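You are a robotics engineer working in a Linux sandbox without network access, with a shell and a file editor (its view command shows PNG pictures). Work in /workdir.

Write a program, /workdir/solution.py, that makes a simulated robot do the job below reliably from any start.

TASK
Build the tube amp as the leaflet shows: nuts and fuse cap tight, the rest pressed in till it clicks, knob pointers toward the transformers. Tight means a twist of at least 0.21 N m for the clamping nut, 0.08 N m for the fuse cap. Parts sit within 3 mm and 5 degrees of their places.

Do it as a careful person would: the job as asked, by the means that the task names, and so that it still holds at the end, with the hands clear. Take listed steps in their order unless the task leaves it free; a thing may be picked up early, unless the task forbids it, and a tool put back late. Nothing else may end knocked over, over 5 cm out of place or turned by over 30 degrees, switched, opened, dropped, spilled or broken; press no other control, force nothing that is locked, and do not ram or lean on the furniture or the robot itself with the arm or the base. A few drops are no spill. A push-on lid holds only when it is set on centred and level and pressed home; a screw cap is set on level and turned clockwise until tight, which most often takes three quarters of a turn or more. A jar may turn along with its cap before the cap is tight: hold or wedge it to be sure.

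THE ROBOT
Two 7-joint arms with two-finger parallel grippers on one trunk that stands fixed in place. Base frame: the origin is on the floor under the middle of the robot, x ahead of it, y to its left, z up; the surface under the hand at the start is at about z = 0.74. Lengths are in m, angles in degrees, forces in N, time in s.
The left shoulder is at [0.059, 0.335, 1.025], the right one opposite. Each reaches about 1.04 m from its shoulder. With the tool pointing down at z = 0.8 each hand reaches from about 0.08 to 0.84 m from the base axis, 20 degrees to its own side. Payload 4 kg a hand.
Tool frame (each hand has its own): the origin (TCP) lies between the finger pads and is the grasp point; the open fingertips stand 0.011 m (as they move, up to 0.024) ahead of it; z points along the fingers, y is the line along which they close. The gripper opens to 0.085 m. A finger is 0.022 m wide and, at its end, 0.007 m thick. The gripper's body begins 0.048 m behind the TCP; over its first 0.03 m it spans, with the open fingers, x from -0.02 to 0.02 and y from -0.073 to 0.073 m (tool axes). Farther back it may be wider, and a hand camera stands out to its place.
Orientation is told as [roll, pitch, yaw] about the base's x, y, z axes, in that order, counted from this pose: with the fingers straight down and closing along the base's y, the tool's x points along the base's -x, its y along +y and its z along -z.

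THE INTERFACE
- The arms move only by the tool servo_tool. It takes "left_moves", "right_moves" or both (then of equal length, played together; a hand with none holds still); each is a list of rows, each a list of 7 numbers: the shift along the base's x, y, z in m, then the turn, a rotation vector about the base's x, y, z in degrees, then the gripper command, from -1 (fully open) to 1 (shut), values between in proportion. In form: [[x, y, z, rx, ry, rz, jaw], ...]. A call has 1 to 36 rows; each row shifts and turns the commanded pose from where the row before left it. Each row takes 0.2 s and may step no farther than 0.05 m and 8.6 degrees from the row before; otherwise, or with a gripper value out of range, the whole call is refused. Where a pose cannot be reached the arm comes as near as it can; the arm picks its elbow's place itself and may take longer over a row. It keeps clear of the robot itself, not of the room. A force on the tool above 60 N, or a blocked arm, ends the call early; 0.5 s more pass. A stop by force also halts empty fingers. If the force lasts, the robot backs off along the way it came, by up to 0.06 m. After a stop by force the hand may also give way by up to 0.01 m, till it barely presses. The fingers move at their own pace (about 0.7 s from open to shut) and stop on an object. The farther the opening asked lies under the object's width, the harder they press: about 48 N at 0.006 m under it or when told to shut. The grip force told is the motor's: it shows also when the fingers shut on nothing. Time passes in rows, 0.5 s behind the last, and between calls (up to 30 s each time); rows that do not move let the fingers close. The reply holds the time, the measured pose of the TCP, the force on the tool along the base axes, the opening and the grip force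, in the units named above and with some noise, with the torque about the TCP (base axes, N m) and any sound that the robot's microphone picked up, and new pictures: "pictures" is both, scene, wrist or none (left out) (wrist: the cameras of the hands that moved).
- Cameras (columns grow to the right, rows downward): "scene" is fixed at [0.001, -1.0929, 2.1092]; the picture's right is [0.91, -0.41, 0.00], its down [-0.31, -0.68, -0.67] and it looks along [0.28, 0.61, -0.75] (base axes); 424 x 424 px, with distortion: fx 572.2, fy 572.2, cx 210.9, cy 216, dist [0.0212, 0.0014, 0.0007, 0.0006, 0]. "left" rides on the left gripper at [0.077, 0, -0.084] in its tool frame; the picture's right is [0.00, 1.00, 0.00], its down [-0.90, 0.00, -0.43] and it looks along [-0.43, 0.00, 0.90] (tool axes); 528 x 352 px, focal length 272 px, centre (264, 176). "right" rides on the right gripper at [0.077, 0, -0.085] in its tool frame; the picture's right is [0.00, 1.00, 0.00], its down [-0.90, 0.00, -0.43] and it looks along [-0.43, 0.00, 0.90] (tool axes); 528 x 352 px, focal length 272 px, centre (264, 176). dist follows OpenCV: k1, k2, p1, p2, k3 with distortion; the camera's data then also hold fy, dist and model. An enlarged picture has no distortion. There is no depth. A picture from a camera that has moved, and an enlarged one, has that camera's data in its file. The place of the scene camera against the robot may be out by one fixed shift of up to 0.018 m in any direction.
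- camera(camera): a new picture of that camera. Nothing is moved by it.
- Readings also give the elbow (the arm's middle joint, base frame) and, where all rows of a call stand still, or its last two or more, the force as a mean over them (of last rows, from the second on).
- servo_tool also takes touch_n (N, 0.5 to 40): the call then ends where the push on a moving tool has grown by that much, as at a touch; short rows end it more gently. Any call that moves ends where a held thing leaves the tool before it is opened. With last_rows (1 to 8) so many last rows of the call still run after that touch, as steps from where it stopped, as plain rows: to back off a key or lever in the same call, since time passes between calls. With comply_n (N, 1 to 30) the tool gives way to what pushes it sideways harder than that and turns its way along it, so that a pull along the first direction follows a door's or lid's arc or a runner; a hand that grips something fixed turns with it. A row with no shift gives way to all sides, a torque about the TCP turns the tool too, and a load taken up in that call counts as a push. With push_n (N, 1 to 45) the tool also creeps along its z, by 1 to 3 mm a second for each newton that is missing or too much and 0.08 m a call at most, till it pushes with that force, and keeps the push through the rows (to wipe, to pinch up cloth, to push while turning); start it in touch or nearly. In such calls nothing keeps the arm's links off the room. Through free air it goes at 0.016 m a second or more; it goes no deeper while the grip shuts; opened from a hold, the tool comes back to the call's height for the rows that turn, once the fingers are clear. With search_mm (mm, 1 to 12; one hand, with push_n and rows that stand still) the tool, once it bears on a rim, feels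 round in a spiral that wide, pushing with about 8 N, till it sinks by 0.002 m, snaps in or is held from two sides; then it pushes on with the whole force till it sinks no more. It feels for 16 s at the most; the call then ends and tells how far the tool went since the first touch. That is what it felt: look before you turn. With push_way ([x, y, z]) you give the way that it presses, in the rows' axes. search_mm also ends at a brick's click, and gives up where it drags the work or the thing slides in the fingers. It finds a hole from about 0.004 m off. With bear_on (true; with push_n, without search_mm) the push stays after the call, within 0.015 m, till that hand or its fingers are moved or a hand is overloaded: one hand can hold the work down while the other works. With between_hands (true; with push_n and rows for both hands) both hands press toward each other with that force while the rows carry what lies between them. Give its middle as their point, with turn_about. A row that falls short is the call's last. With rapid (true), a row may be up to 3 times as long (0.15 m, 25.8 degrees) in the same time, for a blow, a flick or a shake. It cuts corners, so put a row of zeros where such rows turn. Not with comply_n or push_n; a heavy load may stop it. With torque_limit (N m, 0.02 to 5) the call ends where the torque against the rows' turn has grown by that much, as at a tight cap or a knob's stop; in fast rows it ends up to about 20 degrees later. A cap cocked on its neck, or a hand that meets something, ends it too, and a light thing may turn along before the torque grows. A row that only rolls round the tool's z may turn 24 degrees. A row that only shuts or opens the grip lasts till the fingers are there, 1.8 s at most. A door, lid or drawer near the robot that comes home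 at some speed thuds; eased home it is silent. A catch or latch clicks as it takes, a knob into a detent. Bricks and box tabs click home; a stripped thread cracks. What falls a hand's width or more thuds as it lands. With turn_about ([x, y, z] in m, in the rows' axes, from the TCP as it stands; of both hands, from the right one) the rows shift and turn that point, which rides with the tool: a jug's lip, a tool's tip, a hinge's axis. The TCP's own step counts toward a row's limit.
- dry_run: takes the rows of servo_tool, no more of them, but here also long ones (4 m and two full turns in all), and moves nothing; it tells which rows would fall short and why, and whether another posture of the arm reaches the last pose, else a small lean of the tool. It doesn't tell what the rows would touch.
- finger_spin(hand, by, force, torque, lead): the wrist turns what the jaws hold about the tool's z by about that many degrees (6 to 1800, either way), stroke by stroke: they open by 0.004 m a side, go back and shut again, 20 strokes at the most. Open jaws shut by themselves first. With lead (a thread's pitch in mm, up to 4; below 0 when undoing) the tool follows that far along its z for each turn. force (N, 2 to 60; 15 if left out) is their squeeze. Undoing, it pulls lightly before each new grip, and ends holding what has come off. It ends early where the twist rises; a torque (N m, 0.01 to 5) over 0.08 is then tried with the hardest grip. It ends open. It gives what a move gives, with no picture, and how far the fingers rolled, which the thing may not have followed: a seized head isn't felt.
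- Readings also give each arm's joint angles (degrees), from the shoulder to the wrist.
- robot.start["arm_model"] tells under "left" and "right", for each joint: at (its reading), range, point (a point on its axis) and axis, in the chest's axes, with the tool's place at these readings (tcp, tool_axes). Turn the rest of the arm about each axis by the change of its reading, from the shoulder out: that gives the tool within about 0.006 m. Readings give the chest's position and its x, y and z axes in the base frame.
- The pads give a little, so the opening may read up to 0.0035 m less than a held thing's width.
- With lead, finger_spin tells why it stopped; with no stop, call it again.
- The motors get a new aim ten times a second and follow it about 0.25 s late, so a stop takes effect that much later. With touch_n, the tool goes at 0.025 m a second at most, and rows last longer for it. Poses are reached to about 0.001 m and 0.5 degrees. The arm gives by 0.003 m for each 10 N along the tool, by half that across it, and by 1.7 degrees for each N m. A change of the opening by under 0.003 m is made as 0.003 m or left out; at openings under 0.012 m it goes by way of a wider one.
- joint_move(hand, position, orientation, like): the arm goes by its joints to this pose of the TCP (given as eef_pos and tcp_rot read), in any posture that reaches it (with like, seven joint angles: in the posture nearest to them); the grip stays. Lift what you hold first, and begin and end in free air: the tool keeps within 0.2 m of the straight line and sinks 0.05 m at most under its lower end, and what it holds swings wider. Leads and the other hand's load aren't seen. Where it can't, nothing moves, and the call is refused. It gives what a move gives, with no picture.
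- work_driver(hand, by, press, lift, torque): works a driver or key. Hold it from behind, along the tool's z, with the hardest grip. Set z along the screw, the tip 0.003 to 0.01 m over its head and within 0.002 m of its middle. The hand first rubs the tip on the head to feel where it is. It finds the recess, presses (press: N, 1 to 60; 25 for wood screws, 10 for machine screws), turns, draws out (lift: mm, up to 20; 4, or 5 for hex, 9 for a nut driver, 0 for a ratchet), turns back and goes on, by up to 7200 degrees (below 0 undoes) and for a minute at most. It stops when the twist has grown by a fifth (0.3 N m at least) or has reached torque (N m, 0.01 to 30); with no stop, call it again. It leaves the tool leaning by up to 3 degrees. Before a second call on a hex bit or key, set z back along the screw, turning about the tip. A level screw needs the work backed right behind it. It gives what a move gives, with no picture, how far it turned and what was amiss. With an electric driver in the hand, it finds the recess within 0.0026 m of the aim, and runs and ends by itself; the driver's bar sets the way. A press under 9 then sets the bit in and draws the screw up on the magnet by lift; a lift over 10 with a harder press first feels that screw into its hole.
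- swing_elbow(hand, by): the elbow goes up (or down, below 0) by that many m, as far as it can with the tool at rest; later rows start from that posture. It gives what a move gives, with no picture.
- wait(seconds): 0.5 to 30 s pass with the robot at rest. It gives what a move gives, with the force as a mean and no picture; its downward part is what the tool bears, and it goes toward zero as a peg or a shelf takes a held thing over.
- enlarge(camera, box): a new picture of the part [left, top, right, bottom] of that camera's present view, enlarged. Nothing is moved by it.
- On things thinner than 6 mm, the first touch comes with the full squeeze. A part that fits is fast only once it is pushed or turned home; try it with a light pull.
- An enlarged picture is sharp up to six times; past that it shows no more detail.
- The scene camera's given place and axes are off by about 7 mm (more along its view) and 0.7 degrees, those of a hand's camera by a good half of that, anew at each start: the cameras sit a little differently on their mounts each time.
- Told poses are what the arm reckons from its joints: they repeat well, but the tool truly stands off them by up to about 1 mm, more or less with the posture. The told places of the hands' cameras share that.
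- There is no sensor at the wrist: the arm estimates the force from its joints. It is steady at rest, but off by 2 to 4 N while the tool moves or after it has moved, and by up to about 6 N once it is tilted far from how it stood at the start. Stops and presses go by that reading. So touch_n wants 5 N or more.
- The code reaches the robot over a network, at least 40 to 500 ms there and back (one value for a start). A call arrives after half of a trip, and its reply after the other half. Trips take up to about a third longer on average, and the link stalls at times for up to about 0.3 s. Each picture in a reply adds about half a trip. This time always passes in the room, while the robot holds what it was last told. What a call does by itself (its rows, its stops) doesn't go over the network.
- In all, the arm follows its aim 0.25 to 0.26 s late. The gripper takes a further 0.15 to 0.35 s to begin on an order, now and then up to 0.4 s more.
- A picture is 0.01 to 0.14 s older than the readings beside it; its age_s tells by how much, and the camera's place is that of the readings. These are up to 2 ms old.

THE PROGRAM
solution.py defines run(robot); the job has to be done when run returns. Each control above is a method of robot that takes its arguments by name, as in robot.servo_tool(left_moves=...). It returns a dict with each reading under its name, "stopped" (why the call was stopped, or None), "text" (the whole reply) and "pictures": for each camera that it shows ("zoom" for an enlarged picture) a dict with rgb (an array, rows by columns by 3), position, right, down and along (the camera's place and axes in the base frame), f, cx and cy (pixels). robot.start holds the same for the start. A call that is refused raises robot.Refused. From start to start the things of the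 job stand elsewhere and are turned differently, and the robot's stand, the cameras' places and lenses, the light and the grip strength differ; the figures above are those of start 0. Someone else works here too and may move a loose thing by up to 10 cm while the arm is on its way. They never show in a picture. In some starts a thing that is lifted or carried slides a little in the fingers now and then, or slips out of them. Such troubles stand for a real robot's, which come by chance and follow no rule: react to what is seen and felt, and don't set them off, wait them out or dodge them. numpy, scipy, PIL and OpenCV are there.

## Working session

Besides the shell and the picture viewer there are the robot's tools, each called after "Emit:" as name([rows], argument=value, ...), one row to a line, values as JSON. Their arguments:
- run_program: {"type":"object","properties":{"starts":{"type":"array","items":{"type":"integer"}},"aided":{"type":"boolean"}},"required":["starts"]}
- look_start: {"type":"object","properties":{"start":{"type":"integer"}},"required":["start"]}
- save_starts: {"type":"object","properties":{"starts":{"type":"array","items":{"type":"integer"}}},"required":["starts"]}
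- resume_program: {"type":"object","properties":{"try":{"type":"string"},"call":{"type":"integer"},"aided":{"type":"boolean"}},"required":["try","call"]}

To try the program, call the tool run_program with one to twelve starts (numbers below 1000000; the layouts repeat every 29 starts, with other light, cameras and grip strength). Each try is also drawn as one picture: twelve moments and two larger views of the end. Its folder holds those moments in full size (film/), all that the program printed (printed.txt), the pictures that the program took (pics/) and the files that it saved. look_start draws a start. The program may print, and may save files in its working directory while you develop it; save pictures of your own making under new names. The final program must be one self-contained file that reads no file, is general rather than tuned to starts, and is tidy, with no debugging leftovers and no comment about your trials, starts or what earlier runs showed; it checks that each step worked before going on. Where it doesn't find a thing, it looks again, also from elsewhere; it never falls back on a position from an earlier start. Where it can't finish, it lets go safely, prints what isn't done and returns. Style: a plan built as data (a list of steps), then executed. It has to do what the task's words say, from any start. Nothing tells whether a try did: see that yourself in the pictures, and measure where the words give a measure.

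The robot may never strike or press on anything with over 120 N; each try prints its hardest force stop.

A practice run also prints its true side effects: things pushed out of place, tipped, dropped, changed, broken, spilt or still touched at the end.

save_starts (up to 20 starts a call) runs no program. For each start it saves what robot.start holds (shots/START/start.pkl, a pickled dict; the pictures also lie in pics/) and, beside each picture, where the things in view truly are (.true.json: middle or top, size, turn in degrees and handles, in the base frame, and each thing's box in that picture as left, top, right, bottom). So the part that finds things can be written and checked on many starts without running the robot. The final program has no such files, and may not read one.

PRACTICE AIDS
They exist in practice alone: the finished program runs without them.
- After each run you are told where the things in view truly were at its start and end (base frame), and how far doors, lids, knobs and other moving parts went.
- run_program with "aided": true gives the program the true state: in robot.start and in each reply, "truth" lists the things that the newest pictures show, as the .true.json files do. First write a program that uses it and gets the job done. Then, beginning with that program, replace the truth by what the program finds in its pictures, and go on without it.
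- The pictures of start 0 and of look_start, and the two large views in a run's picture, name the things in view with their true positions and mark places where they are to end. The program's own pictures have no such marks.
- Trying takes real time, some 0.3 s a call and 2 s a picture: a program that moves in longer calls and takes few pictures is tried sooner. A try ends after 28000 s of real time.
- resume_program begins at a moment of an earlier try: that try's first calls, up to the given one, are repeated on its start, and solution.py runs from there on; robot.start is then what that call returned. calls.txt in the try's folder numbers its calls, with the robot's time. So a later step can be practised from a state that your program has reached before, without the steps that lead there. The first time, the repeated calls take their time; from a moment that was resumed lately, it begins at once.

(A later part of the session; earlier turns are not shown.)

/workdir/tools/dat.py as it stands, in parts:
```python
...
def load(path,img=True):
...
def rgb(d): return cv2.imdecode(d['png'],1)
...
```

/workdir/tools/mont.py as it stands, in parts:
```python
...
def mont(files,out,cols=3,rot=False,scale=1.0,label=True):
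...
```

```bash
cd /workdir; cat collect1.py; cat tools/dat.py; cat tools/mont.py
```

```text
import sys,os,time
sys.path.insert(0,'/workdir')
from ex import *
import cv2
SG={'left':1,'right':-1}
def pose_of(v):   # x,y,z (TCP), yaw, pitch, side
    return np.array(v[:3]),Rz(v[3])@Rx(v[5])@Ry(v[4])@R0
class Col:
    def __init__(s,robot):
        s.r=robot; s.f=open('data.pkl','wb'); s.last=robot.start; s.n=0
        s.v={h:np.r_[robot.start[h+'_eef_pos'],0,0,0] for h in SG}
        s.cam={}
        pickle.dump({'truth':robot.start['truth']},s.f)
    def put(s,pic,**k):
        d={a:b for a,b in pic.items() if a!='rgb'}; d['png']=cv2.imencode('.png',pic['rgb'],[cv2.IMWRITE_PNG_COMPRESSION,1])[1]; d.update(k)
        pickle.dump(d,s.f); s.f.flush(); s.n+=1
    def to(s,tag,settle=4,**tg):
        n=1
        for h,v in tg.items():
            d=np.array(v)-s.v[h]; n=max(n,np.linalg.norm(d[:3])/0.042,np.linalg.norm(d[3:])/7.5)
        n=int(np.ceil(n)); rows={}
        for h,v in tg.items():
            P=[pose_of(s.v[h]+(np.array(v)-s.v[h])*k/n) for k in range(n+1)]
            P[0]=(np.array(s.last[h+'_eef_pos']),rpy2R(s.last[h+'_tcp_rot']))
            rr=[]
            for a,b in zip(P,P[1:]):
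                d=b[0]-a[0];w=Rot.from_matrix(b[1]@a[1].T).as_rotvec(degrees=True)
                d*=min(1,0.049/max(1e-9,np.linalg.norm(d)));w*=min(1,8.5/max(1e-9,np.linalg.norm(w)))
                rr.append([*map(float,d),*map(float,w),-1])
            rows[h+'_moves']=rr+[[0,0,0,0,0,0,-1]]*settle; s.v[h]=np.array(v,float)
        N=n+settle
        for k in range(0,N,36):
            last=k+36>=N
            r=s.r.servo_tool(**{a:b[k:k+36] for a,b in rows.items()},**({'pictures':'wrist'} if last and tag else {}))
            s.last=r
            if r['stopped']: print('STOP',r['stopped'][:70])
        if tag:
            for h in tg:
                if h in r['pictures']:
                    s.cam[h]=r['pictures'][h]
                    s.put(r['pictures'][h],hand=h,tag=tag,tp=r[h+'_eef_pos'],trot=r[h+'_tcp_rot'],joints=r[h+'_joint angles'],width=r[h+'_width'],box=None)
    def ok(s,h,v,O,Q):
        d=np.array(v)-s.v[h]; n=int(np.ceil(max(1,np.linalg.norm(d[:3])/0.042,np.linalg.norm(d[3:])/7.5)))
        P=[pose_of(s.v[h]+d*k/n) for k in range(n+1)]
        rows=[np.r_[b[0]-a[0],Rot.from_matrix(b[1]@a[1].T).as_rotvec(degrees=True)] for a,b in zip(P,P[1:])]
        for q,E,W in follow(s.last[h+'_joint angles'],SG[h],rows):
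            if (LIM-abs(q)).min()<6 or q[3]<14 or q[1]<6 or max((Q.T@(E-O))[1],(Q.T@(W-O))[1])>0.50 or E[1]*SG[h]<0.12: return False
        return True
    def jm(s,h,v,O,Q):
        p,R=pose_of(v);Qs,E,W,sw=ik(h,p,R)
        if not len(Qs): return False
        mg=(LIM-abs(Qs)).min(1)
        c=abs(sw-5)*.3+np.maximum(0,20-mg)*4+(Qs[:,5]<0)*100+1000*np.maximum(0,((E-O)@Q)[:,1]-0.46)
        try: s.last=s.r.joint_move(hand=h,position=[*map(float,p)],orientation=[*map(float,R2rpy(R))],like=[*map(float,Qs[c.argmin()])])
        except s.r.Refused as x: print('refused',str(x)[:80]); return False
        s.v[h]=np.array(v,float); return True
    def zoom(s,h,u,v,k,tag):
        w,hh=264/k,176/k; u=np.clip(u,w,528-w);v=np.clip(v,hh,352-hh)
        box=[int(u-w),int(v-hh),int(u+w),int(v+hh)]
        s.put(s.r.enlarge(camera=h,box=box)['pictures']['zoom'],hand=h,tag=tag,box=box)
    def uv(s,h,T):
        c=s.cam[h];d=np.array(T)-c['position'];z=d@c['along']
        return 264+272.3*(d@c['right'])/z,176+272.3*(d@c['down'])/z,z
def run(robot):
    t0=time.time()
    c=Col(robot); rng=np.random.default_rng(int(os.getcwd().split('start')[-1]))
    tr=robot.start['truth']; fu=[t for t in tr if t['name']=='cartridge fuse'][0]
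    psi=fu['yaw']+90; Q=Rz(psi); O=np.array(fu['centre'])-Q@[0.0165,0.2,0]; O[2]=0
    W=lambda x,y,z:O+Q@[x,y,z]
    park={'left':[0.47,min(0.36,O[1]+0.33),1.08,170,10,0],'right':[0.47,O[1]-0.40,1.08,-170,10,0]}
    for h in SG: c.jm(h,park[h],O,Q)
    c.to('ov',**park)
    for h in SG:
        for i,(yaw,pitch,z) in enumerate([(170,0,.94),(260,0,.94),(170,28,.93),(80,0,.94),(0,0,.94),(0,-25,.92),(90,20,.94)]):
            R=Rz(yaw*SG[h])@Ry(pitch)@R0
            p=W(0,0,0.80)-R[:,2]*(z-0.80)/-R[2,2]
            if pitch>0: p=W(0,0,z)+Rz(yaw*SG[h])@[0.045,0,0]
            p=p+np.array([-0.03,0.03*SG[h],0])
            if not c.ok(h,[*p,yaw*SG[h],pitch,0],O,Q): continue
            c.to('cal',settle=6,**{h:[*p,yaw*SG[h],pitch,0]})
            u,v,_=c.uv(h,W(0,0,0.8)); c.zoom(h,u,v,1.8,'calz')
            if i in(0,1):
                c.zoom(h,150,265,3,'finger');c.zoom(h,378,265,3,'finger')
        c.to(None,**{h:park[h]}) if c.ok(h,park[h],O,Q) else c.jm(h,park[h],O,Q)
    N=20
    cells=[(x,y) for j,y in enumerate(np.linspace(0,1,4)) for x in (np.linspace(0,1,5) if j%2 else np.linspace(1,0,5))]
    cnt=np.zeros(len(tr))
    for i,(a,b) in enumerate(cells):
        tg={}
        for h in SG:
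            for _ in range(200):
                y=(0.08+0.35*b if h=='left' else -0.36+0.30*b)+rng.uniform(-.03,.03)
                x=-0.18+0.38*a+rng.uniform(-.03,.03)
                yaw=np.clip(c.v[h][3]*SG[h]+rng.uniform(-110,100),0,290)*SG[h]
                if i==0: yaw=rng.uniform(0,200)*SG[h]
                pitch=rng.uniform(-28,28); side=rng.uniform(-12,12)
                R=Rz(yaw)@Rx(side)@Ry(pitch)@R0
                ray=R@CAMR@[0,-0.17,1]; zc=rng.uniform(0.99,1.07)
                cam=W(x,y,0.765)-ray*(zc-0.765)/-ray[2]; p=cam-R@CAMP
                loc=Q.T@(p-O); lc=Q.T@(cam-O)
                q=best(h,p,R)
                if p[2]<0.9 or max(loc[0],lc[0])>0.19 or lc[1]>0.52 or q is None or (LIM-abs(q)).min()<10 or q[3]<15: continue
                if h=='right' and 'left' in tg:
                    pl,Rl=pose_of(tg['left'])
                    if min(pl[1],(pl-0.31*Rl[:,2])[1],(pl+Rl@CAMP)[1])-max(p[1],(p-0.31*R[:,2])[1],cam[1])<0.2: continue
                if not c.ok(h,[*p,yaw,pitch,side],O,Q): continue
                tg[h]=[*p,yaw,pitch,side]; break
        if not tg: continue
        c.to('wide',**tg)
        for h in tg:
            cand=[]
            for k,t in enumerate(tr):
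                u,v,z=c.uv(h,t['centre'])
                if z>0.05 and z<0.4 and 30<u<498 and 25<v<(215 if abs(u-264)>80 else 320): cand.append((cnt[k]+rng.random(),k,u,v,z))
            used=[]
            for _,k,u,v,z in sorted(cand):
                if len(used)>=2: break
                if any(abs(u-a)<70 and abs(v-b)<45 for a,b in used): continue
                used.append((u,v)); cnt[k]+=1
                c.zoom(h,u+rng.uniform(-12,12),v+rng.uniform(-8,8),np.clip(z/272.3/rng.uniform(0.00032,0.0005),1.6,4),'zoom')
            if h=='right': c.zoom(h,rng.uniform(130,400),rng.uniform(90,150),2,'zoom')
    print('done',time.time()-t0,c.last['t'],c.n)
import pickle,cv2,glob,numpy as np
def load(path,img=True):
    out=[]
    with open(path,'rb') as f:
        head=pickle.load(f)
        while True:
            try: d=pickle.load(f)
            except EOFError: break
            if not img: d.pop('png')
            out.append(d)
    return head,out
def rgb(d): return cv2.imdecode(d['png'],1)
import json,sys
sys.path.insert(0,'/workdir')
from ex import Rz,Rx,Ry
def truth(st):
    return json.load(open(f'/workdir/shots/{st%29}/pics/000_scene.true.json'))['things']
def frame0(st):
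    fu=[t for t in truth(st) if t['name']=='cartridge fuse'][0]
    Q=Rz(fu['yaw']+90); O=np.array(fu['centre'])-Q@[0.0165,0.200,0]; O[2]=0
    return O,Q
def camR(d):
    U,_,V=np.linalg.svd(np.array([d['right'],d['down'],d['along']]).T); return U@V
def ortho(d,im,O,Q,z,x0,y0,res,n,m):
    R=camR(d); p=np.array(d['position'])
    K=np.array([[d['f'],0,d['cx']-.5],[0,d['f'],d['cy']-.5],[0,0,1]])
    H=K@R.T@np.c_[Q@[0,-res,0],Q@[-res,0,0],O+Q@[x0,y0,z]-p]
    return cv2.warpPerspective(im,H,(n,m),flags=cv2.WARP_INVERSE_MAP|cv2.INTER_LINEAR),H
import sys,cv2,numpy as np
def mont(files,out,cols=3,rot=False,scale=1.0,label=True):
    ims=[]
    for f in files:
        im=cv2.imread(f) if isinstance(f,str) else f
        if rot: im=im[::-1,::-1].copy()
        if scale!=1: im=cv2.resize(im,None,fx=scale,fy=scale,interpolation=cv2.INTER_AREA if scale<1 else cv2.INTER_CUBIC)
        if label and isinstance(f,str): cv2.putText(im,f.split('/')[-1][:-4],(3,14),0,0.5,(0,255,255),1)
        ims.append(im)
    h=max(i.shape[0] for i in ims);w=max(i.shape[1] for i in ims)
    rows=(len(ims)+cols-1)//cols
    M=np.zeros((rows*h,cols*w,3),np.uint8)
    for k,i in enumerate(ims):
        M[k//cols*h:k//cols*h+i.shape[0],k%cols*w:k%cols*w+i.shape[1]]=i
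    cv2.imwrite(out,M)
if __name__=='__main__':
    import argparse
    a=argparse.ArgumentParser();a.add_argument('f',nargs='+');a.add_argument('-o',default='/tmp/m.png');a.add_argument('-c',type=int,default=3);a.add_argument('-r',action='store_true');a.add_argument('-s',type=float,default=1)
    a=a.parse_args();mont(a.f,a.o,a.c,a.r,a.s)
```

```bash
cd /workdir; sed -i 's/(Q.T@(W-O))\[1\])>0.50/(Q.T@(W-O))[1])>0.47/; s/((E-O)@Q)\[:,1\]-0.46)/((E-O)@Q)[:,1]-0.43)/' collect1.py; cat solution.py
```

```text
import sys
sys.path.insert(0,'/workdir')
from collect1 import run
```

Emit:
run_program(starts=[18,19,20,21,22,23,24,25,26,27,28,30], aided=true)

```text
start 18: the program ran to its end; ended at 215 s after 147 calls; force stops 0; side effects: none; picture: runs/010_start18/film.png
truly, at the start (base frame, m): ring transformer middle [0.52, 0.421, 0.762], turned -147.0 degrees; ring transformer middle [0.523, 0.266, 0.765], turned -95.0 degrees; cartridge fuse middle [0.601, 0.241, 0.768], turned -95.0 degrees; clamping nut middle [0.44, 0.33, 0.76], turned 70.0 degrees; can capacitor middle [0.677, -0.293, 0.762], turned -6.0 degrees; power tube middle [0.57, 0.427, 0.761], turned 155.0 degrees; small tube middle [0.515, 0.342, 0.762], turned 135.0 degrees; tube shield middle [0.427, -0.266, 0.766], turned 71.0 degrees; pointer knob middle [0.437, -0.196, 0.762], turned -53.0 degrees; clamping nut middle [0.379, 0.186, 0.754], turned 45.0 degrees; can capacitor middle [0.615, -0.266, 0.766], turned -141.0 degrees; power tube middle [0.419, 0.067, 0.766], turned -126.0 degrees; small tube middle [0.451, 0.466, 0.75], turned -94.0 degrees; tube shield middle [0.503, -0.196, 0.766], turned 88.0 degrees; pointer knob middle [0.362, -0.114, 0.762], turned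 163.0 degrees; rectifier tube middle [0.681, 0.296, 0.802], turned -95.0 degrees
truly, at the end (base frame, m): ring transformer middle [0.52, 0.421, 0.762], turned -147.0 degrees; ring transformer middle [0.523, 0.266, 0.765], turned -95.0 degrees; clamping nut middle [0.44, 0.33, 0.76], turned 70.0 degrees; can capacitor middle [0.677, -0.293, 0.762], turned -6.0 degrees; power tube middle [0.57, 0.427, 0.761], turned 155.0 degrees; small tube middle [0.515, 0.342, 0.762], turned 135.0 degrees; tube shield middle [0.427, -0.266, 0.766], turned 71.0 degrees; pointer knob middle [0.437, -0.196, 0.762], turned -53.0 degrees; clamping nut middle [0.379, 0.186, 0.754], turned 45.0 degrees; can capacitor middle [0.615, -0.266, 0.766], turned -141.0 degrees; small tube middle [0.451, 0.466, 0.75], turned -94.0 degrees; tube shield middle [0.503, -0.196, 0.766], turned 88.0 degrees; pointer knob middle [0.362, -0.114, 0.762], turned 163.0 degrees; rectifier tube middle [0.681, 0.296, 0.802], turned -95.0 degrees; fuse cap middle [0.494, -0.345, 0.752], turned -3.0 degrees; lamp jewel middle [0.677, -0.071, 0.76], turned 53.0 degrees
done 285.20428490638733 214.2 164

start 19: the program ran to its end; ended at 218 s after 155 calls; force stops 0; side effects: none; picture: runs/010_start19/film.png
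truly, at the start (base frame, m): ring transformer middle [0.505, 0.294, 0.765], turned 9.0 degrees; ring transformer middle [0.498, 0.192, 0.765], turned 105.0 degrees; cartridge fuse middle [0.562, 0.199, 0.768], turned -92.0 degrees; clamping nut middle [0.398, 0.353, 0.76], turned -120.0 degrees; can capacitor middle [0.402, -0.154, 0.766], turned -64.0 degrees; power tube middle [0.676, 0.353, 0.766], turned -124.0 degrees; small tube middle [0.476, 0.38, 0.75], turned 101.0 degrees; tube shield middle [0.418, -0.281, 0.766], turned -59.0 degrees; pointer knob middle [0.477, -0.249, 0.762], turned 57.0 degrees; clamping nut middle [0.401, 0.014, 0.76], turned 90.0 degrees; can capacitor middle [0.423, -0.35, 0.766], turned -13.0 degrees; power tube middle [0.41, 0.115, 0.767], turned 47.0 degrees; small tube middle [0.395, 0.277, 0.762], turned 6.0 degrees; tube shield middle [0.618, -0.297, 0.766], turned 62.0 degrees; pointer knob middle [0.665, -0.125, 0.762], turned -73.0 degrees; rectifier tube middle [0.639, 0.259, 0.802], turned -92.0 degrees
truly, at the end (base frame, m): ring transformer middle [0.505, 0.294, 0.765], turned 9.0 degrees; ring transformer middle [0.498, 0.192, 0.765], turned 105.0 degrees; clamping nut middle [0.398, 0.353, 0.76], turned -120.0 degrees; can capacitor middle [0.402, -0.154, 0.766], turned -64.0 degrees; power tube middle [0.676, 0.353, 0.766], turned -124.0 degrees; small tube middle [0.476, 0.38, 0.75], turned 101.0 degrees; tube shield middle [0.418, -0.281, 0.766], turned -59.0 degrees; pointer knob middle [0.477, -0.249, 0.762], turned 57.0 degrees; clamping nut middle [0.401, 0.014, 0.76], turned 90.0 degrees; can capacitor middle [0.423, -0.35, 0.766], turned -13.0 degrees; power tube middle [0.41, 0.115, 0.767],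 turned 47.0 degrees; small tube middle [0.395, 0.277, 0.762], turned 6.0 degrees; tube shield middle [0.618, -0.297, 0.766], turned 62.0 degrees; pointer knob middle [0.665, -0.125, 0.762], turned -73.0 degrees; rectifier tube middle [0.639, 0.259, 0.802], turned -92.0 degrees; bridging link middle [0.633, -0.217, 0.758], turned 51.0 degrees
done 300.2845482826233 215.6 172

start 20: the program ran to its end; ended at 164 s after 143 calls; force stops 0; side effects: none; picture: runs/010_start20/film.png
truly, at the start (base frame, m): ring transformer middle [0.41, 0.316, 0.765], turned -94.0 degrees; ring transformer middle [0.423, 0.196, 0.765], turned 153.0 degrees; cartridge fuse middle [0.483, 0.199, 0.768], turned -94.0 degrees; clamping nut middle [0.345, 0.327, 0.76], turned 83.0 degrees; can capacitor middle [0.512, -0.212, 0.766], turned 29.0 degrees; power tube middle [0.632, 0.258, 0.76], turned 59.0 degrees; small tube middle [0.519, 0.327, 0.762], turned 175.0 degrees; tube shield middle [0.56, -0.26, 0.765], turned 55.0 degrees; pointer knob middle [0.573, -0.166, 0.762], turned -98.0 degrees; clamping nut middle [0.249, 0.087, 0.754], turned 87.0 degrees; can capacitor middle [0.309, -0.144, 0.766], turned 9.0 degrees; power tube middle [0.306, 0.172, 0.767], turned -149.0 degrees; small tube middle [0.432, 0.373, 0.75], turned -94.0 degrees; tube shield middle [0.453, -0.382, 0.76], turned -17.0 degrees; pointer knob middle [0.277, -0.058, 0.762], turned 3.0 degrees; rectifier tube middle [0.646, 0.315, 0.758], turned 7.0 degrees
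truly, at the end (base frame, m): ring transformer middle [0.41, 0.316, 0.765], turned -94.0 degrees; ring transformer middle [0.423, 0.196, 0.765], turned 153.0 degrees; clamping nut middle [0.345, 0.327, 0.76], turned 83.0 degrees; can capacitor middle [0.512, -0.212, 0.766], turned 29.0 degrees; power tube middle [0.632, 0.258, 0.76], turned 59.0 degrees; small tube middle [0.519, 0.327, 0.762], turned 175.0 degrees; tube shield middle [0.56, -0.26, 0.765], turned 55.0 degrees; pointer knob middle [0.573, -0.166, 0.762], turned -98.0 degrees; clamping nut middle [0.249, 0.087, 0.754], turned 87.0 degrees; can capacitor middle [0.309, -0.144, 0.766], turned 9.0 degrees; power tube middle [0.306, 0.172, 0.767], turned -149.0 degrees; small tube middle [0.432, 0.373, 0.75], turned -94.0 degrees; tube shield middle [0.453, -0.382, 0.76], turned -17.0 degrees; pointer knob middle [0.277, -0.058, 0.762], turned 3.0 degrees; rectifier tube middle [0.646, 0.315, 0.758], turned 7.0 degrees; fuse cap middle [0.499, -0.276, 0.765], turned -73.0 degrees
done 240.35491394996643 163.7 156

start 21: the program ran to its end; ended at 260 s after 153 calls; force stops 0; side effects: none; picture: runs/010_start21/film.png
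truly, at the start (base frame, m): ring transformer middle [0.421, 0.257, 0.765], turned -95.0 degrees; ring transformer middle [0.395, 0.187, 0.765], turned 70.0 degrees; cartridge fuse middle [0.49, 0.138, 0.768], turned -95.0 degrees; clamping nut middle [0.309, 0.23, 0.76], turned 89.0 degrees; can capacitor middle [0.575, -0.354, 0.761], turned -44.0 degrees; power tube middle [0.577, 0.254, 0.795], turned -95.0 degrees; small tube middle [0.282, 0.339, 0.75], turned 139.0 degrees; tube shield middle [0.517, -0.265, 0.766], turned 41.0 degrees; pointer knob middle [0.325, -0.148, 0.762], turned 31.0 degrees; clamping nut middle [0.341, 0.118, 0.76], turned -4.0 degrees; can capacitor middle [0.255, -0.354, 0.766], turned -68.0 degrees; power tube middle [0.322, 0.034, 0.767], turned 95.0 degrees; small tube middle [0.46, 0.311, 0.758], turned 135.0 degrees; tube shield middle [0.563, -0.218, 0.766], turned -148.0 degrees; pointer knob middle [0.494, -0.328, 0.762], turned -110.0 degrees; rectifier tube middle [0.571, 0.192, 0.802], turned -95.0 degrees
truly, at the end (base frame, m): ring transformer middle [0.421, 0.257, 0.765], turned -95.0 degrees; ring transformer middle [0.395, 0.187, 0.765], turned 70.0 degrees; clamping nut middle [0.309, 0.23, 0.76], turned 89.0 degrees; can capacitor middle [0.575, -0.354, 0.761], turned -44.0 degrees; power tube middle [0.577, 0.254, 0.795], turned -95.0 degrees; small tube middle [0.282, 0.339, 0.75], turned 139.0 degrees; tube shield middle [0.517, -0.265, 0.766], turned 41.0 degrees; pointer knob middle [0.325, -0.148, 0.762], turned 31.0 degrees; clamping nut middle [0.341, 0.118, 0.76], turned -4.0 degrees; can capacitor middle [0.255, -0.354, 0.766], turned -68.0 degrees; power tube middle [0.322, 0.034, 0.767],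 turned 95.0 degrees; small tube middle [0.46, 0.311, 0.758], turned 135.0 degrees; tube shield middle [0.563, -0.218, 0.766], turned -148.0 degrees; pointer knob middle [0.494, -0.328, 0.762], turned -110.0 degrees; rectifier tube middle [0.571, 0.192, 0.802], turned -95.0 degrees; fuse cap middle [0.266, -0.118, 0.765], turned 45.0 degrees
done 339.54800367355347 257.0 170

start 22: the program ran to its end; ended at 183 s after 149 calls; force stops 0; side effects: none; picture: runs/010_start22/film.png
truly, at the start (base frame, m): ring transformer middle [0.438, 0.241, 0.765], turned -19.0 degrees; ring transformer middle [0.35, 0.024, 0.765], turned -134.0 degrees; cartridge fuse middle [0.526, 0.144, 0.768], turned -96.0 degrees; clamping nut middle [0.336, 0.27, 0.76], turned 86.0 degrees; can capacitor middle [0.472, -0.329, 0.766], turned 36.0 degrees; power tube middle [0.614, 0.26, 0.795], turned -96.0 degrees; small tube middle [0.54, 0.268, 0.784], turned -96.0 degrees; tube shield middle [0.306, -0.354, 0.766], turned -8.0 degrees; pointer knob middle [0.321, -0.42, 0.754], turned -30.0 degrees; clamping nut middle [0.34, 0.126, 0.76], turned -147.0 degrees; can capacitor middle [0.412, -0.391, 0.766], turned -120.0 degrees; power tube middle [0.564, 0.177, 0.767], turned -150.0 degrees; small tube middle [0.341, 0.386, 0.75], turned 115.0 degrees; tube shield middle [0.568, -0.292, 0.766], turned -2.0 degrees; pointer knob middle [0.295, -0.212, 0.762], turned -53.0 degrees; rectifier tube middle [0.773, 0.232, 0.757], turned 24.0 degrees
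truly, at the end (base frame, m): ring transformer middle [0.438, 0.241, 0.765], turned -19.0 degrees; ring transformer middle [0.35, 0.024, 0.765], turned -134.0 degrees; cartridge fuse middle [0.526, 0.144, 0.768], turned -96.0 degrees; can capacitor middle [0.472, -0.329, 0.766], turned 36.0 degrees; power tube middle [0.614, 0.26, 0.795], turned -96.0 degrees; tube shield middle [0.306, -0.354, 0.766], turned -8.0 degrees; pointer knob middle [0.321, -0.42, 0.754], turned -30.0 degrees; can capacitor middle [0.412, -0.391, 0.766], turned -120.0 degrees; power tube middle [0.564, 0.177, 0.767], turned -150.0 degrees; tube shield middle [0.568, -0.292, 0.766], turned -2.0 degrees; pointer knob middle [0.295, -0.212, 0.762], turned -53.0 degrees; rectifier tube middle [0.773, 0.232, 0.757], turned 24.0 degrees; fuse cap middle [0.414, -0.329, 0.765], turned 179.0 degrees; lamp jewel middle [0.631, -0.33, 0.748], turned 99.0 degrees; bridging link middle [0.434, -0.245, 0.758], turned -125.0 degrees; leaflet middle [0.788, -0.078, 0.873], turned -95.0 degrees
done 264.63527250289917 181.6 166

start 23: the program ran to its end; ended at 159 s after 144 calls; force stops 0; side effects: none; picture: runs/010_start23/film.png
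truly, at the start (base frame, m): ring transformer middle [0.471, 0.232, 0.765], turned -95.0 degrees; ring transformer middle [0.34, 0.017, 0.765], turned -139.0 degrees; cartridge fuse middle [0.533, 0.158, 0.768], turned -96.0 degrees; clamping nut middle [0.339, 0.248, 0.76], turned -81.0 degrees; can capacitor middle [0.471, -0.221, 0.766], turned -91.0 degrees; power tube middle [0.649, 0.344, 0.755], turned 89.0 degrees; small tube middle [0.418, 0.353, 0.75], turned 63.0 degrees; tube shield middle [0.458, -0.282, 0.766], turned -6.0 degrees; pointer knob middle [0.352, -0.364, 0.762], turned 45.0 degrees; clamping nut middle [0.483, 0.15, 0.76], turned 142.0 degrees; can capacitor middle [0.341, -0.102, 0.766], turned -77.0 degrees; power tube middle [0.37, 0.144, 0.767], turned 162.0 degrees; small tube middle [0.539, 0.219, 0.784], turned -96.0 degrees; tube shield middle [0.324, -0.192, 0.766], turned -102.0 degrees; pointer knob middle [0.53, -0.33, 0.762], turned -168.0 degrees; rectifier tube middle [0.614, 0.211, 0.802], turned -96.0 degrees
truly, at the end (base frame, m): ring transformer middle [0.471, 0.232, 0.765], turned -95.0 degrees; ring transformer middle [0.34, 0.017, 0.765], turned -139.0 degrees; clamping nut middle [0.339, 0.248, 0.76], turned -81.0 degrees; can capacitor middle [0.471, -0.221, 0.766], turned -91.0 degrees; power tube middle [0.649, 0.344, 0.755], turned 89.0 degrees; small tube middle [0.418, 0.353, 0.75], turned 63.0 degrees; tube shield middle [0.458, -0.282, 0.766], turned -6.0 degrees; pointer knob middle [0.352, -0.364, 0.762], turned 45.0 degrees; clamping nut middle [0.483, 0.15, 0.76], turned 142.0 degrees; can capacitor middle [0.341, -0.102, 0.766], turned -77.0 degrees; power tube middle [0.37, 0.144, 0.767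], turned 162.0 degrees; small tube middle [0.539, 0.219, 0.784], turned -96.0 degrees; tube shield middle [0.324, -0.192, 0.766], turned -102.0 degrees; pointer knob middle [0.53, -0.33, 0.762], turned -168.0 degrees; rectifier tube middle [0.614, 0.211, 0.802], turned -96.0 degrees; fuse cap middle [0.577, -0.366, 0.765], turned -57.0 degrees
done 238.52929782867432 158.5 161

start 24: the program ran to its end; ended at 159 s after 156 calls; force stops 0; side effects: none; picture: runs/010_start24/film.png
truly, at the start (base frame, m): ring transformer middle [0.465, 0.297, 0.765], turned 177.0 degrees; ring transformer middle [0.325, 0.1, 0.765], turned 107.0 degrees; cartridge fuse middle [0.525, 0.169, 0.768], turned -92.0 degrees; clamping nut middle [0.323, 0.229, 0.76], turned 171.0 degrees; can capacitor middle [0.596, -0.343, 0.766], turned -28.0 degrees; power tube middle [0.604, 0.291, 0.795], turned -92.0 degrees; small tube middle [0.53, 0.293, 0.784], turned -92.0 degrees; tube shield middle [0.377, -0.359, 0.766], turned -67.0 degrees; pointer knob middle [0.512, -0.33, 0.762], turned 180.0 degrees; clamping nut middle [0.315, -0.033, 0.76], turned 154.0 degrees; can capacitor middle [0.336, -0.177, 0.766], turned -91.0 degrees; power tube middle [0.6, 0.167, 0.795], turned -92.0 degrees; small tube middle [0.407, 0.238, 0.762], turned -103.0 degrees; tube shield middle [0.357, -0.292, 0.766], turned -61.0 degrees; pointer knob middle [0.449, -0.405, 0.754], turned -24.0 degrees; rectifier tube middle [0.602, 0.229, 0.802], turned -92.0 degrees
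truly, at the end (base frame, m): ring transformer middle [0.465, 0.297, 0.765], turned 177.0 degrees; ring transformer middle [0.325, 0.1, 0.765], turned 107.0 degrees; cartridge fuse middle [0.525, 0.169, 0.768], turned -92.0 degrees; clamping nut middle [0.323, 0.229, 0.76], turned 171.0 degrees; can capacitor middle [0.596, -0.343, 0.766], turned -28.0 degrees; power tube middle [0.604, 0.291, 0.795], turned -92.0 degrees; small tube middle [0.53, 0.293, 0.784], turned -92.0 degrees; tube shield middle [0.377, -0.359, 0.766], turned -67.0 degrees; pointer knob middle [0.512, -0.33, 0.762], turned 180.0 degrees; clamping nut middle [0.315, -0.033, 0.76], turned 154.0 degrees; can capacitor middle [0.336, -0.177, 0.766], turned -91.0 degrees; power tube middle [0.6, 0.167, 0.795], turned -92.0 degrees; small tube middle [0.407, 0.238, 0.762], turned -103.0 degrees; tube shield middle [0.357, -0.292, 0.766], turned -61.0 degrees; pointer knob middle [0.449, -0.405, 0.754], turned -24.0 degrees; rectifier tube middle [0.602, 0.229, 0.802], turned -92.0 degrees
done 246.0671694278717 159.1 173

start 25: the program ran to its end; ended at 157 s after 155 calls; force stops 0; side effects: none; picture: runs/010_start25/film.png
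truly, at the start (base frame, m): ring transformer middle [0.37, 0.424, 0.761], turned 125.0 degrees; ring transformer middle [0.44, 0.282, 0.765], turned 8.0 degrees; cartridge fuse middle [0.498, 0.245, 0.768], turned -92.0 degrees; clamping nut middle [0.298, 0.332, 0.76], turned -105.0 degrees; can capacitor middle [0.53, -0.255, 0.766], turned -16.0 degrees; power tube middle [0.512, 0.442, 0.755], turned 81.0 degrees; small tube middle [0.38, 0.309, 0.762], turned -172.0 degrees; tube shield middle [0.38, -0.146, 0.766], turned 27.0 degrees; pointer knob middle [0.352, 0.031, 0.762], turned -82.0 degrees; clamping nut middle [0.342, 0.207, 0.76], turned -4.0 degrees; can capacitor middle [0.577, -0.283, 0.766], turned -81.0 degrees; power tube middle [0.329, 0.156, 0.767], turned -148.0 degrees; small tube middle [0.593, 0.438, 0.75], turned -123.0 degrees; tube shield middle [0.6, -0.01, 0.766], turned -3.0 degrees; pointer knob middle [0.328, -0.269, 0.762], turned -87.0 degrees; rectifier tube middle [0.575, 0.304, 0.802], turned -92.0 degrees
truly, at the end (base frame, m): ring transformer middle [0.37, 0.424, 0.761], turned 125.0 degrees; ring transformer middle [0.44, 0.282, 0.765], turned 8.0 degrees; cartridge fuse middle [0.498, 0.245, 0.768], turned -92.0 degrees; clamping nut middle [0.298, 0.332, 0.76], turned -105.0 degrees; can capacitor middle [0.53, -0.255, 0.766], turned -16.0 degrees; power tube middle [0.512, 0.442, 0.755], turned 81.0 degrees; small tube middle [0.38, 0.309, 0.762], turned -172.0 degrees; tube shield middle [0.38, -0.146, 0.766], turned 27.0 degrees; pointer knob middle [0.352, 0.031, 0.762], turned -82.0 degrees; clamping nut middle [0.342, 0.207, 0.76], turned -4.0 degrees; can capacitor middle [0.577, -0.283, 0.766], turned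 -81.0 degrees; power tube middle [0.329, 0.156, 0.767], turned -148.0 degrees; small tube middle [0.593, 0.438, 0.75], turned -123.0 degrees; tube shield middle [0.6, -0.01, 0.766], turned -3.0 degrees; pointer knob middle [0.328, -0.269, 0.762], turned -87.0 degrees; rectifier tube middle [0.575, 0.304, 0.802], turned -92.0 degrees
done 235.6247215270996 156.3 172

start 26: the program ran to its end; ended at 179 s after 153 calls; force stops 0; side effects: none; picture: runs/010_start26/film.png
truly, at the start (base frame, m): ring transformer middle [0.396, 0.382, 0.765], turned 88.0 degrees; ring transformer middle [0.267, 0.281, 0.765], turned 103.0 degrees; cartridge fuse middle [0.464, 0.284, 0.768], turned -92.0 degrees; clamping nut middle [0.323, 0.46, 0.754], turned 122.0 degrees; can capacitor middle [0.561, -0.105, 0.766], turned 0.0 degrees; power tube middle [0.504, 0.416, 0.767], turned 13.0 degrees; small tube middle [0.32, 0.403, 0.762], turned 110.0 degrees; tube shield middle [0.487, -0.145, 0.766], turned -7.0 degrees; pointer knob middle [0.33, -0.182, 0.762], turned -3.0 degrees; clamping nut middle [0.243, 0.097, 0.755], turned 62.0 degrees; can capacitor middle [0.326, -0.23, 0.766], turned -96.0 degrees; power tube middle [0.573, 0.227, 0.766], turned 146.0 degrees; small tube middle [0.403, 0.472, 0.75], turned 90.0 degrees; tube shield middle [0.45, -0.235, 0.766], turned 76.0 degrees; pointer knob middle [0.28, -0.246, 0.762], turned 76.0 degrees; rectifier tube middle [0.541, 0.344, 0.802], turned -92.0 degrees
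truly, at the end (base frame, m): ring transformer middle [0.396, 0.382, 0.765], turned 88.0 degrees; ring transformer middle [0.267, 0.281, 0.765], turned 103.0 degrees; cartridge fuse middle [0.464, 0.284, 0.768], turned -92.0 degrees; clamping nut middle [0.323, 0.46, 0.754], turned 122.0 degrees; can capacitor middle [0.561, -0.105, 0.766], turned 0.0 degrees; power tube middle [0.504, 0.416, 0.767], turned 13.0 degrees; small tube middle [0.32, 0.403, 0.762], turned 110.0 degrees; tube shield middle [0.487, -0.145, 0.766], turned -7.0 degrees; pointer knob middle [0.33, -0.182, 0.762], turned -3.0 degrees; can capacitor middle [0.326, -0.23, 0.766], turned -96.0 degrees; power tube middle [0.573, 0.227, 0.766], turned 146.0 degrees; small tube middle [0.403, 0.472, 0.75], turned 90.0 degrees; tube shield middle [0.45, -0.235, 0.766], turned 76.0 degrees; pointer knob middle [0.28, -0.246, 0.762], turned 76.0 degrees; rectifier tube middle [0.541, 0.344, 0.802], turned -92.0 degrees; fuse cap middle [0.424, -0.149, 0.765], turned -64.0 degrees
done 263.09262013435364 177.8 170

start 27: the program ran to its end; ended at 235 s after 151 calls; force stops 0; side effects: none; picture: runs/010_start27/film.png
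truly, at the start (base frame, m): ring transformer middle [0.521, 0.286, 0.765], turned -43.0 degrees; ring transformer middle [0.419, 0.032, 0.765], turned 164.0 degrees; cartridge fuse middle [0.594, 0.132, 0.768], turned -94.0 degrees; clamping nut middle [0.423, 0.265, 0.76], turned -167.0 degrees; can capacitor middle [0.661, -0.311, 0.766], turned 16.0 degrees; power tube middle [0.678, 0.25, 0.795], turned -94.0 degrees; small tube middle [0.598, 0.32, 0.75], turned 63.0 degrees; tube shield middle [0.412, -0.161, 0.766], turned -102.0 degrees; pointer knob middle [0.445, -0.28, 0.762], turned -107.0 degrees; clamping nut middle [0.486, 0.147, 0.76], turned 138.0 degrees; can capacitor middle [0.608, -0.356, 0.766], turned -5.0 degrees; power tube middle [0.668, 0.126, 0.795], turned -94.0 degrees; small tube middle [0.531, 0.192, 0.762], turned -77.0 degrees; tube shield middle [0.516, -0.376, 0.766], turned -12.0 degrees; pointer knob middle [0.44, -0.074, 0.762], turned -107.0 degrees; rectifier tube middle [0.777, 0.254, 0.758], turned -13.0 degrees
truly, at the end (base frame, m): ring transformer middle [0.521, 0.286, 0.765], turned -43.0 degrees; ring transformer middle [0.419, 0.032, 0.765], turned 164.0 degrees; cartridge fuse middle [0.594, 0.132, 0.768], turned -94.0 degrees; clamping nut middle [0.423, 0.265, 0.76], turned -167.0 degrees; can capacitor middle [0.661, -0.311, 0.766], turned 16.0 degrees; power tube middle [0.678, 0.25, 0.795], turned -94.0 degrees; small tube middle [0.598, 0.32, 0.75], turned 63.0 degrees; tube shield middle [0.412, -0.161, 0.766], turned -102.0 degrees; pointer knob middle [0.445, -0.28, 0.762], turned -107.0 degrees; clamping nut middle [0.486, 0.147, 0.76], turned 138.0 degrees; can capacitor middle [0.608, -0.356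, 0.766], turned -5.0 degrees; power tube middle [0.668, 0.126, 0.795], turned -94.0 degrees; small tube middle [0.531, 0.192, 0.762], turned -77.0 degrees; tube shield middle [0.516, -0.376, 0.766], turned -12.0 degrees; pointer knob middle [0.44, -0.074, 0.762], turned -107.0 degrees; rectifier tube middle [0.777, 0.254, 0.758], turned -13.0 degrees
done 310.32891178131104 233.5 167

start 28: the program ran to its end; ended at 176 s after 150 calls; force stops 0; side effects: none; picture: runs/010_start28/film.png
truly, at the start (base frame, m): ring transformer middle [0.343, 0.334, 0.765], turned 34.0 degrees; ring transformer middle [0.433, 0.3, 0.765], turned -86.0 degrees; cartridge fuse middle [0.513, 0.288, 0.768], turned -86.0 degrees; clamping nut middle [0.316, 0.422, 0.76], turned -148.0 degrees; can capacitor middle [0.376, -0.279, 0.766], turned -33.0 degrees; power tube middle [0.581, 0.416, 0.795], turned -86.0 degrees; small tube middle [0.392, 0.437, 0.762], turned 127.0 degrees; tube shield middle [0.602, -0.135, 0.766], turned 53.0 degrees; pointer knob middle [0.363, 0.027, 0.762], turned 1.0 degrees; clamping nut middle [0.311, 0.095, 0.755], turned 143.0 degrees; can capacitor middle [0.587, -0.238, 0.766], turned -10.0 degrees; power tube middle [0.511, 0.306, 0.778], turned -94.0 degrees; small tube middle [0.415, 0.375, 0.762], turned 179.0 degrees; tube shield middle [0.389, -0.054, 0.766], turned 9.0 degrees; pointer knob middle [0.53, -0.295, 0.754], turned -154.0 degrees; rectifier tube middle [0.677, 0.354, 0.757], turned 6.0 degrees
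truly, at the end (base frame, m): ring transformer middle [0.343, 0.334, 0.765], turned 34.0 degrees; ring transformer middle [0.433, 0.3, 0.765], turned -86.0 degrees; cartridge fuse middle [0.513, 0.288, 0.768], turned -86.0 degrees; clamping nut middle [0.316, 0.422, 0.76], turned -148.0 degrees; can capacitor middle [0.376, -0.279, 0.766], turned -33.0 degrees; power tube middle [0.581, 0.416, 0.795], turned -86.0 degrees; small tube middle [0.392, 0.437, 0.762], turned 127.0 degrees; tube shield middle [0.602, -0.135, 0.766], turned 53.0 degrees; pointer knob middle [0.363, 0.027, 0.762], turned 1.0 degrees; clamping nut middle [0.311, 0.095, 0.755], turned 143.0 degrees; can capacitor middle [0.587, -0.238, 0.766], turned -10.0 degrees; power tube middle [0.511, 0.306, 0.778], turned -94.0 degrees; small tube middle [0.415, 0.375, 0.762], turned 179.0 degrees; tube shield middle [0.389, -0.054, 0.766], turned 9.0 degrees; pointer knob middle [0.53, -0.295, 0.754], turned -154.0 degrees; rectifier tube middle [0.677, 0.354, 0.757], turned 6.0 degrees
done 255.14069986343384 175.2 167

start 30: the program ran to its end; ended at 190 s after 148 calls; force stops 0; side effects: none; picture: runs/010_start30/film.png
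truly, at the start (base frame, m): ring transformer middle [0.446, 0.436, 0.765], turned -83.0 degrees; ring transformer middle [0.4, 0.116, 0.765], turned 148.0 degrees; cartridge fuse middle [0.538, 0.333, 0.768], turned -83.0 degrees; clamping nut middle [0.344, 0.45, 0.76], turned 115.0 degrees; can capacitor middle [0.564, -0.139, 0.766], turned 65.0 degrees; power tube middle [0.598, 0.465, 0.795], turned -83.0 degrees; small tube middle [0.403, 0.506, 0.75], turned 73.0 degrees; tube shield middle [0.675, 0.036, 0.766], turned -155.0 degrees; pointer knob middle [0.36, -0.095, 0.754], turned 96.0 degrees; clamping nut middle [0.328, 0.187, 0.754], turned 99.0 degrees; can capacitor middle [0.39, -0.149, 0.766], turned -39.0 degrees; power tube middle [0.707, 0.341, 0.755], turned 167.0 degrees; small tube middle [0.49, 0.524, 0.75], turned -62.0 degrees; tube shield middle [0.679, -0.076, 0.766], turned -105.0 degrees; pointer knob middle [0.628, -0.11, 0.762], turned 160.0 degrees; rectifier tube middle [0.673, 0.429, 0.757], turned -13.0 degrees
truly, at the end (base frame, m): ring transformer middle [0.446, 0.436, 0.765], turned -83.0 degrees; ring transformer middle [0.4, 0.116, 0.765], turned 148.0 degrees; cartridge fuse middle [0.538, 0.333, 0.768], turned -83.0 degrees; clamping nut middle [0.344, 0.45, 0.76], turned 115.0 degrees; can capacitor middle [0.564, -0.139, 0.766], turned 65.0 degrees; power tube middle [0.598, 0.465, 0.795], turned -83.0 degrees; small tube middle [0.403, 0.506, 0.75], turned 73.0 degrees; tube shield middle [0.675, 0.036, 0.766], turned -155.0 degrees; pointer knob middle [0.36, -0.095, 0.754], turned 96.0 degrees; clamping nut middle [0.328, 0.187, 0.754], turned 99.0 degrees; can capacitor middle [0.39, -0.149, 0.766],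 turned -39.0 degrees; power tube middle [0.707, 0.341, 0.755], turned 167.0 degrees; small tube middle [0.49, 0.524, 0.75], turned -62.0 degrees; tube shield middle [0.679, -0.076, 0.766], turned -105.0 degrees; pointer knob middle [0.628, -0.11, 0.762], turned 160.0 degrees; rectifier tube middle [0.673, 0.429, 0.757], turned -13.0 degrees
done 263.8377685546875 188.2 165
```

```bash
cd /workdir
python3 -c "
import sys;sys.path.insert(0,'tools')
from dat import *
from mont import mont
h,D=load('runs/010_start24/data.pkl')
print([(i,d['hand'][0],d['tag']) for i,d in enumerate(D)][:70])
S=[d for d in D if d['tag'] in('ov',)]+[d for d in D if d['tag']=='calz'][:4]+[d for d in D if d['tag']=='finger'][:2]+[d for d in D if d['tag']=='cal'][:1]
print([rgb(d).shape for d in S])
mont([rgb(d)[...,::-1] for d in S],'/tmp/m.png',3)
"
```

```text
[(0, 'l', 'ov'), (1, 'r', 'ov'), (2, 'l', 'cal'), (3, 'l', 'calz'), (4, 'l', 'finger'), (5, 'l', 'finger'), (6, 'l', 'cal'), (7, 'l', 'calz'), (8, 'l', 'finger'), (9, 'l', 'finger'), (10, 'l', 'cal'), (11, 'l', 'calz'), (12, 'l', 'cal'), (13, 'l', 'calz'), (14, 'l', 'cal'), (15, 'l', 'calz'), (16, 'l', 'cal'), (17, 'l', 'calz'), (18, 'l', 'cal'), (19, 'l', 'calz'), (20, 'r', 'cal'), (21, 'r', 'calz'), (22, 'r', 'finger'), (23, 'r', 'finger'), (24, 'r', 'cal'), (25, 'r', 'calz'), (26, 'r', 'finger'), (27, 'r', 'finger'), (28, 'r', 'cal'), (29, 'r', 'calz'), (30, 'r', 'cal'), (31, 'r', 'calz'), (32, 'r', 'cal'), (33, 'r', 'calz'), (34, 'r', 'cal'), (35, 'r', 'calz'), (36, 'r', 'cal'), (37, 'r', 'calz'), (38, 'l', 'wide'), (39, 'r', 'wide'), (40, 'l', 'zoom'), (41, 'r', 'zoom'), (42, 'r', 'zoom'), (43, 'l', 'wide'), (44, 'r', 'wide'), (45, 'l', 'zoom'), (46, 'l', 'zoom'), (47, 'r', 'zoom'), (48, 'r', 'zoom'), (49, 'r', 'zoom'), (50, 'l', 'wide'),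 (51, 'r', 'wide'), (52, 'l', 'zoom'), (53, 'l', 'zoom'), (54, 'r', 'zoom'), (55, 'r', 'zoom'), (56, 'r', 'zoom'), (57, 'l', 'wide'), (58, 'r', 'wide'), (59, 'l', 'zoom'), (60, 'l', 'zoom'), (61, 'r', 'zoom'), (62, 'r', 'zoom'), (63, 'r', 'zoom'), (64, 'l', 'wide'), (65, 'r', 'wide'), (66, 'l', 'zoom'), (67, 'l', 'zoom'), (68, 'r', 'zoom'), (69, 'r', 'zoom')]
[(352, 528, 3), (352, 528, 3), (352, 528, 3), (352, 528, 3), (352, 528, 3), (352, 528, 3), (352, 528, 3), (352, 528, 3), (352, 528, 3)]
```

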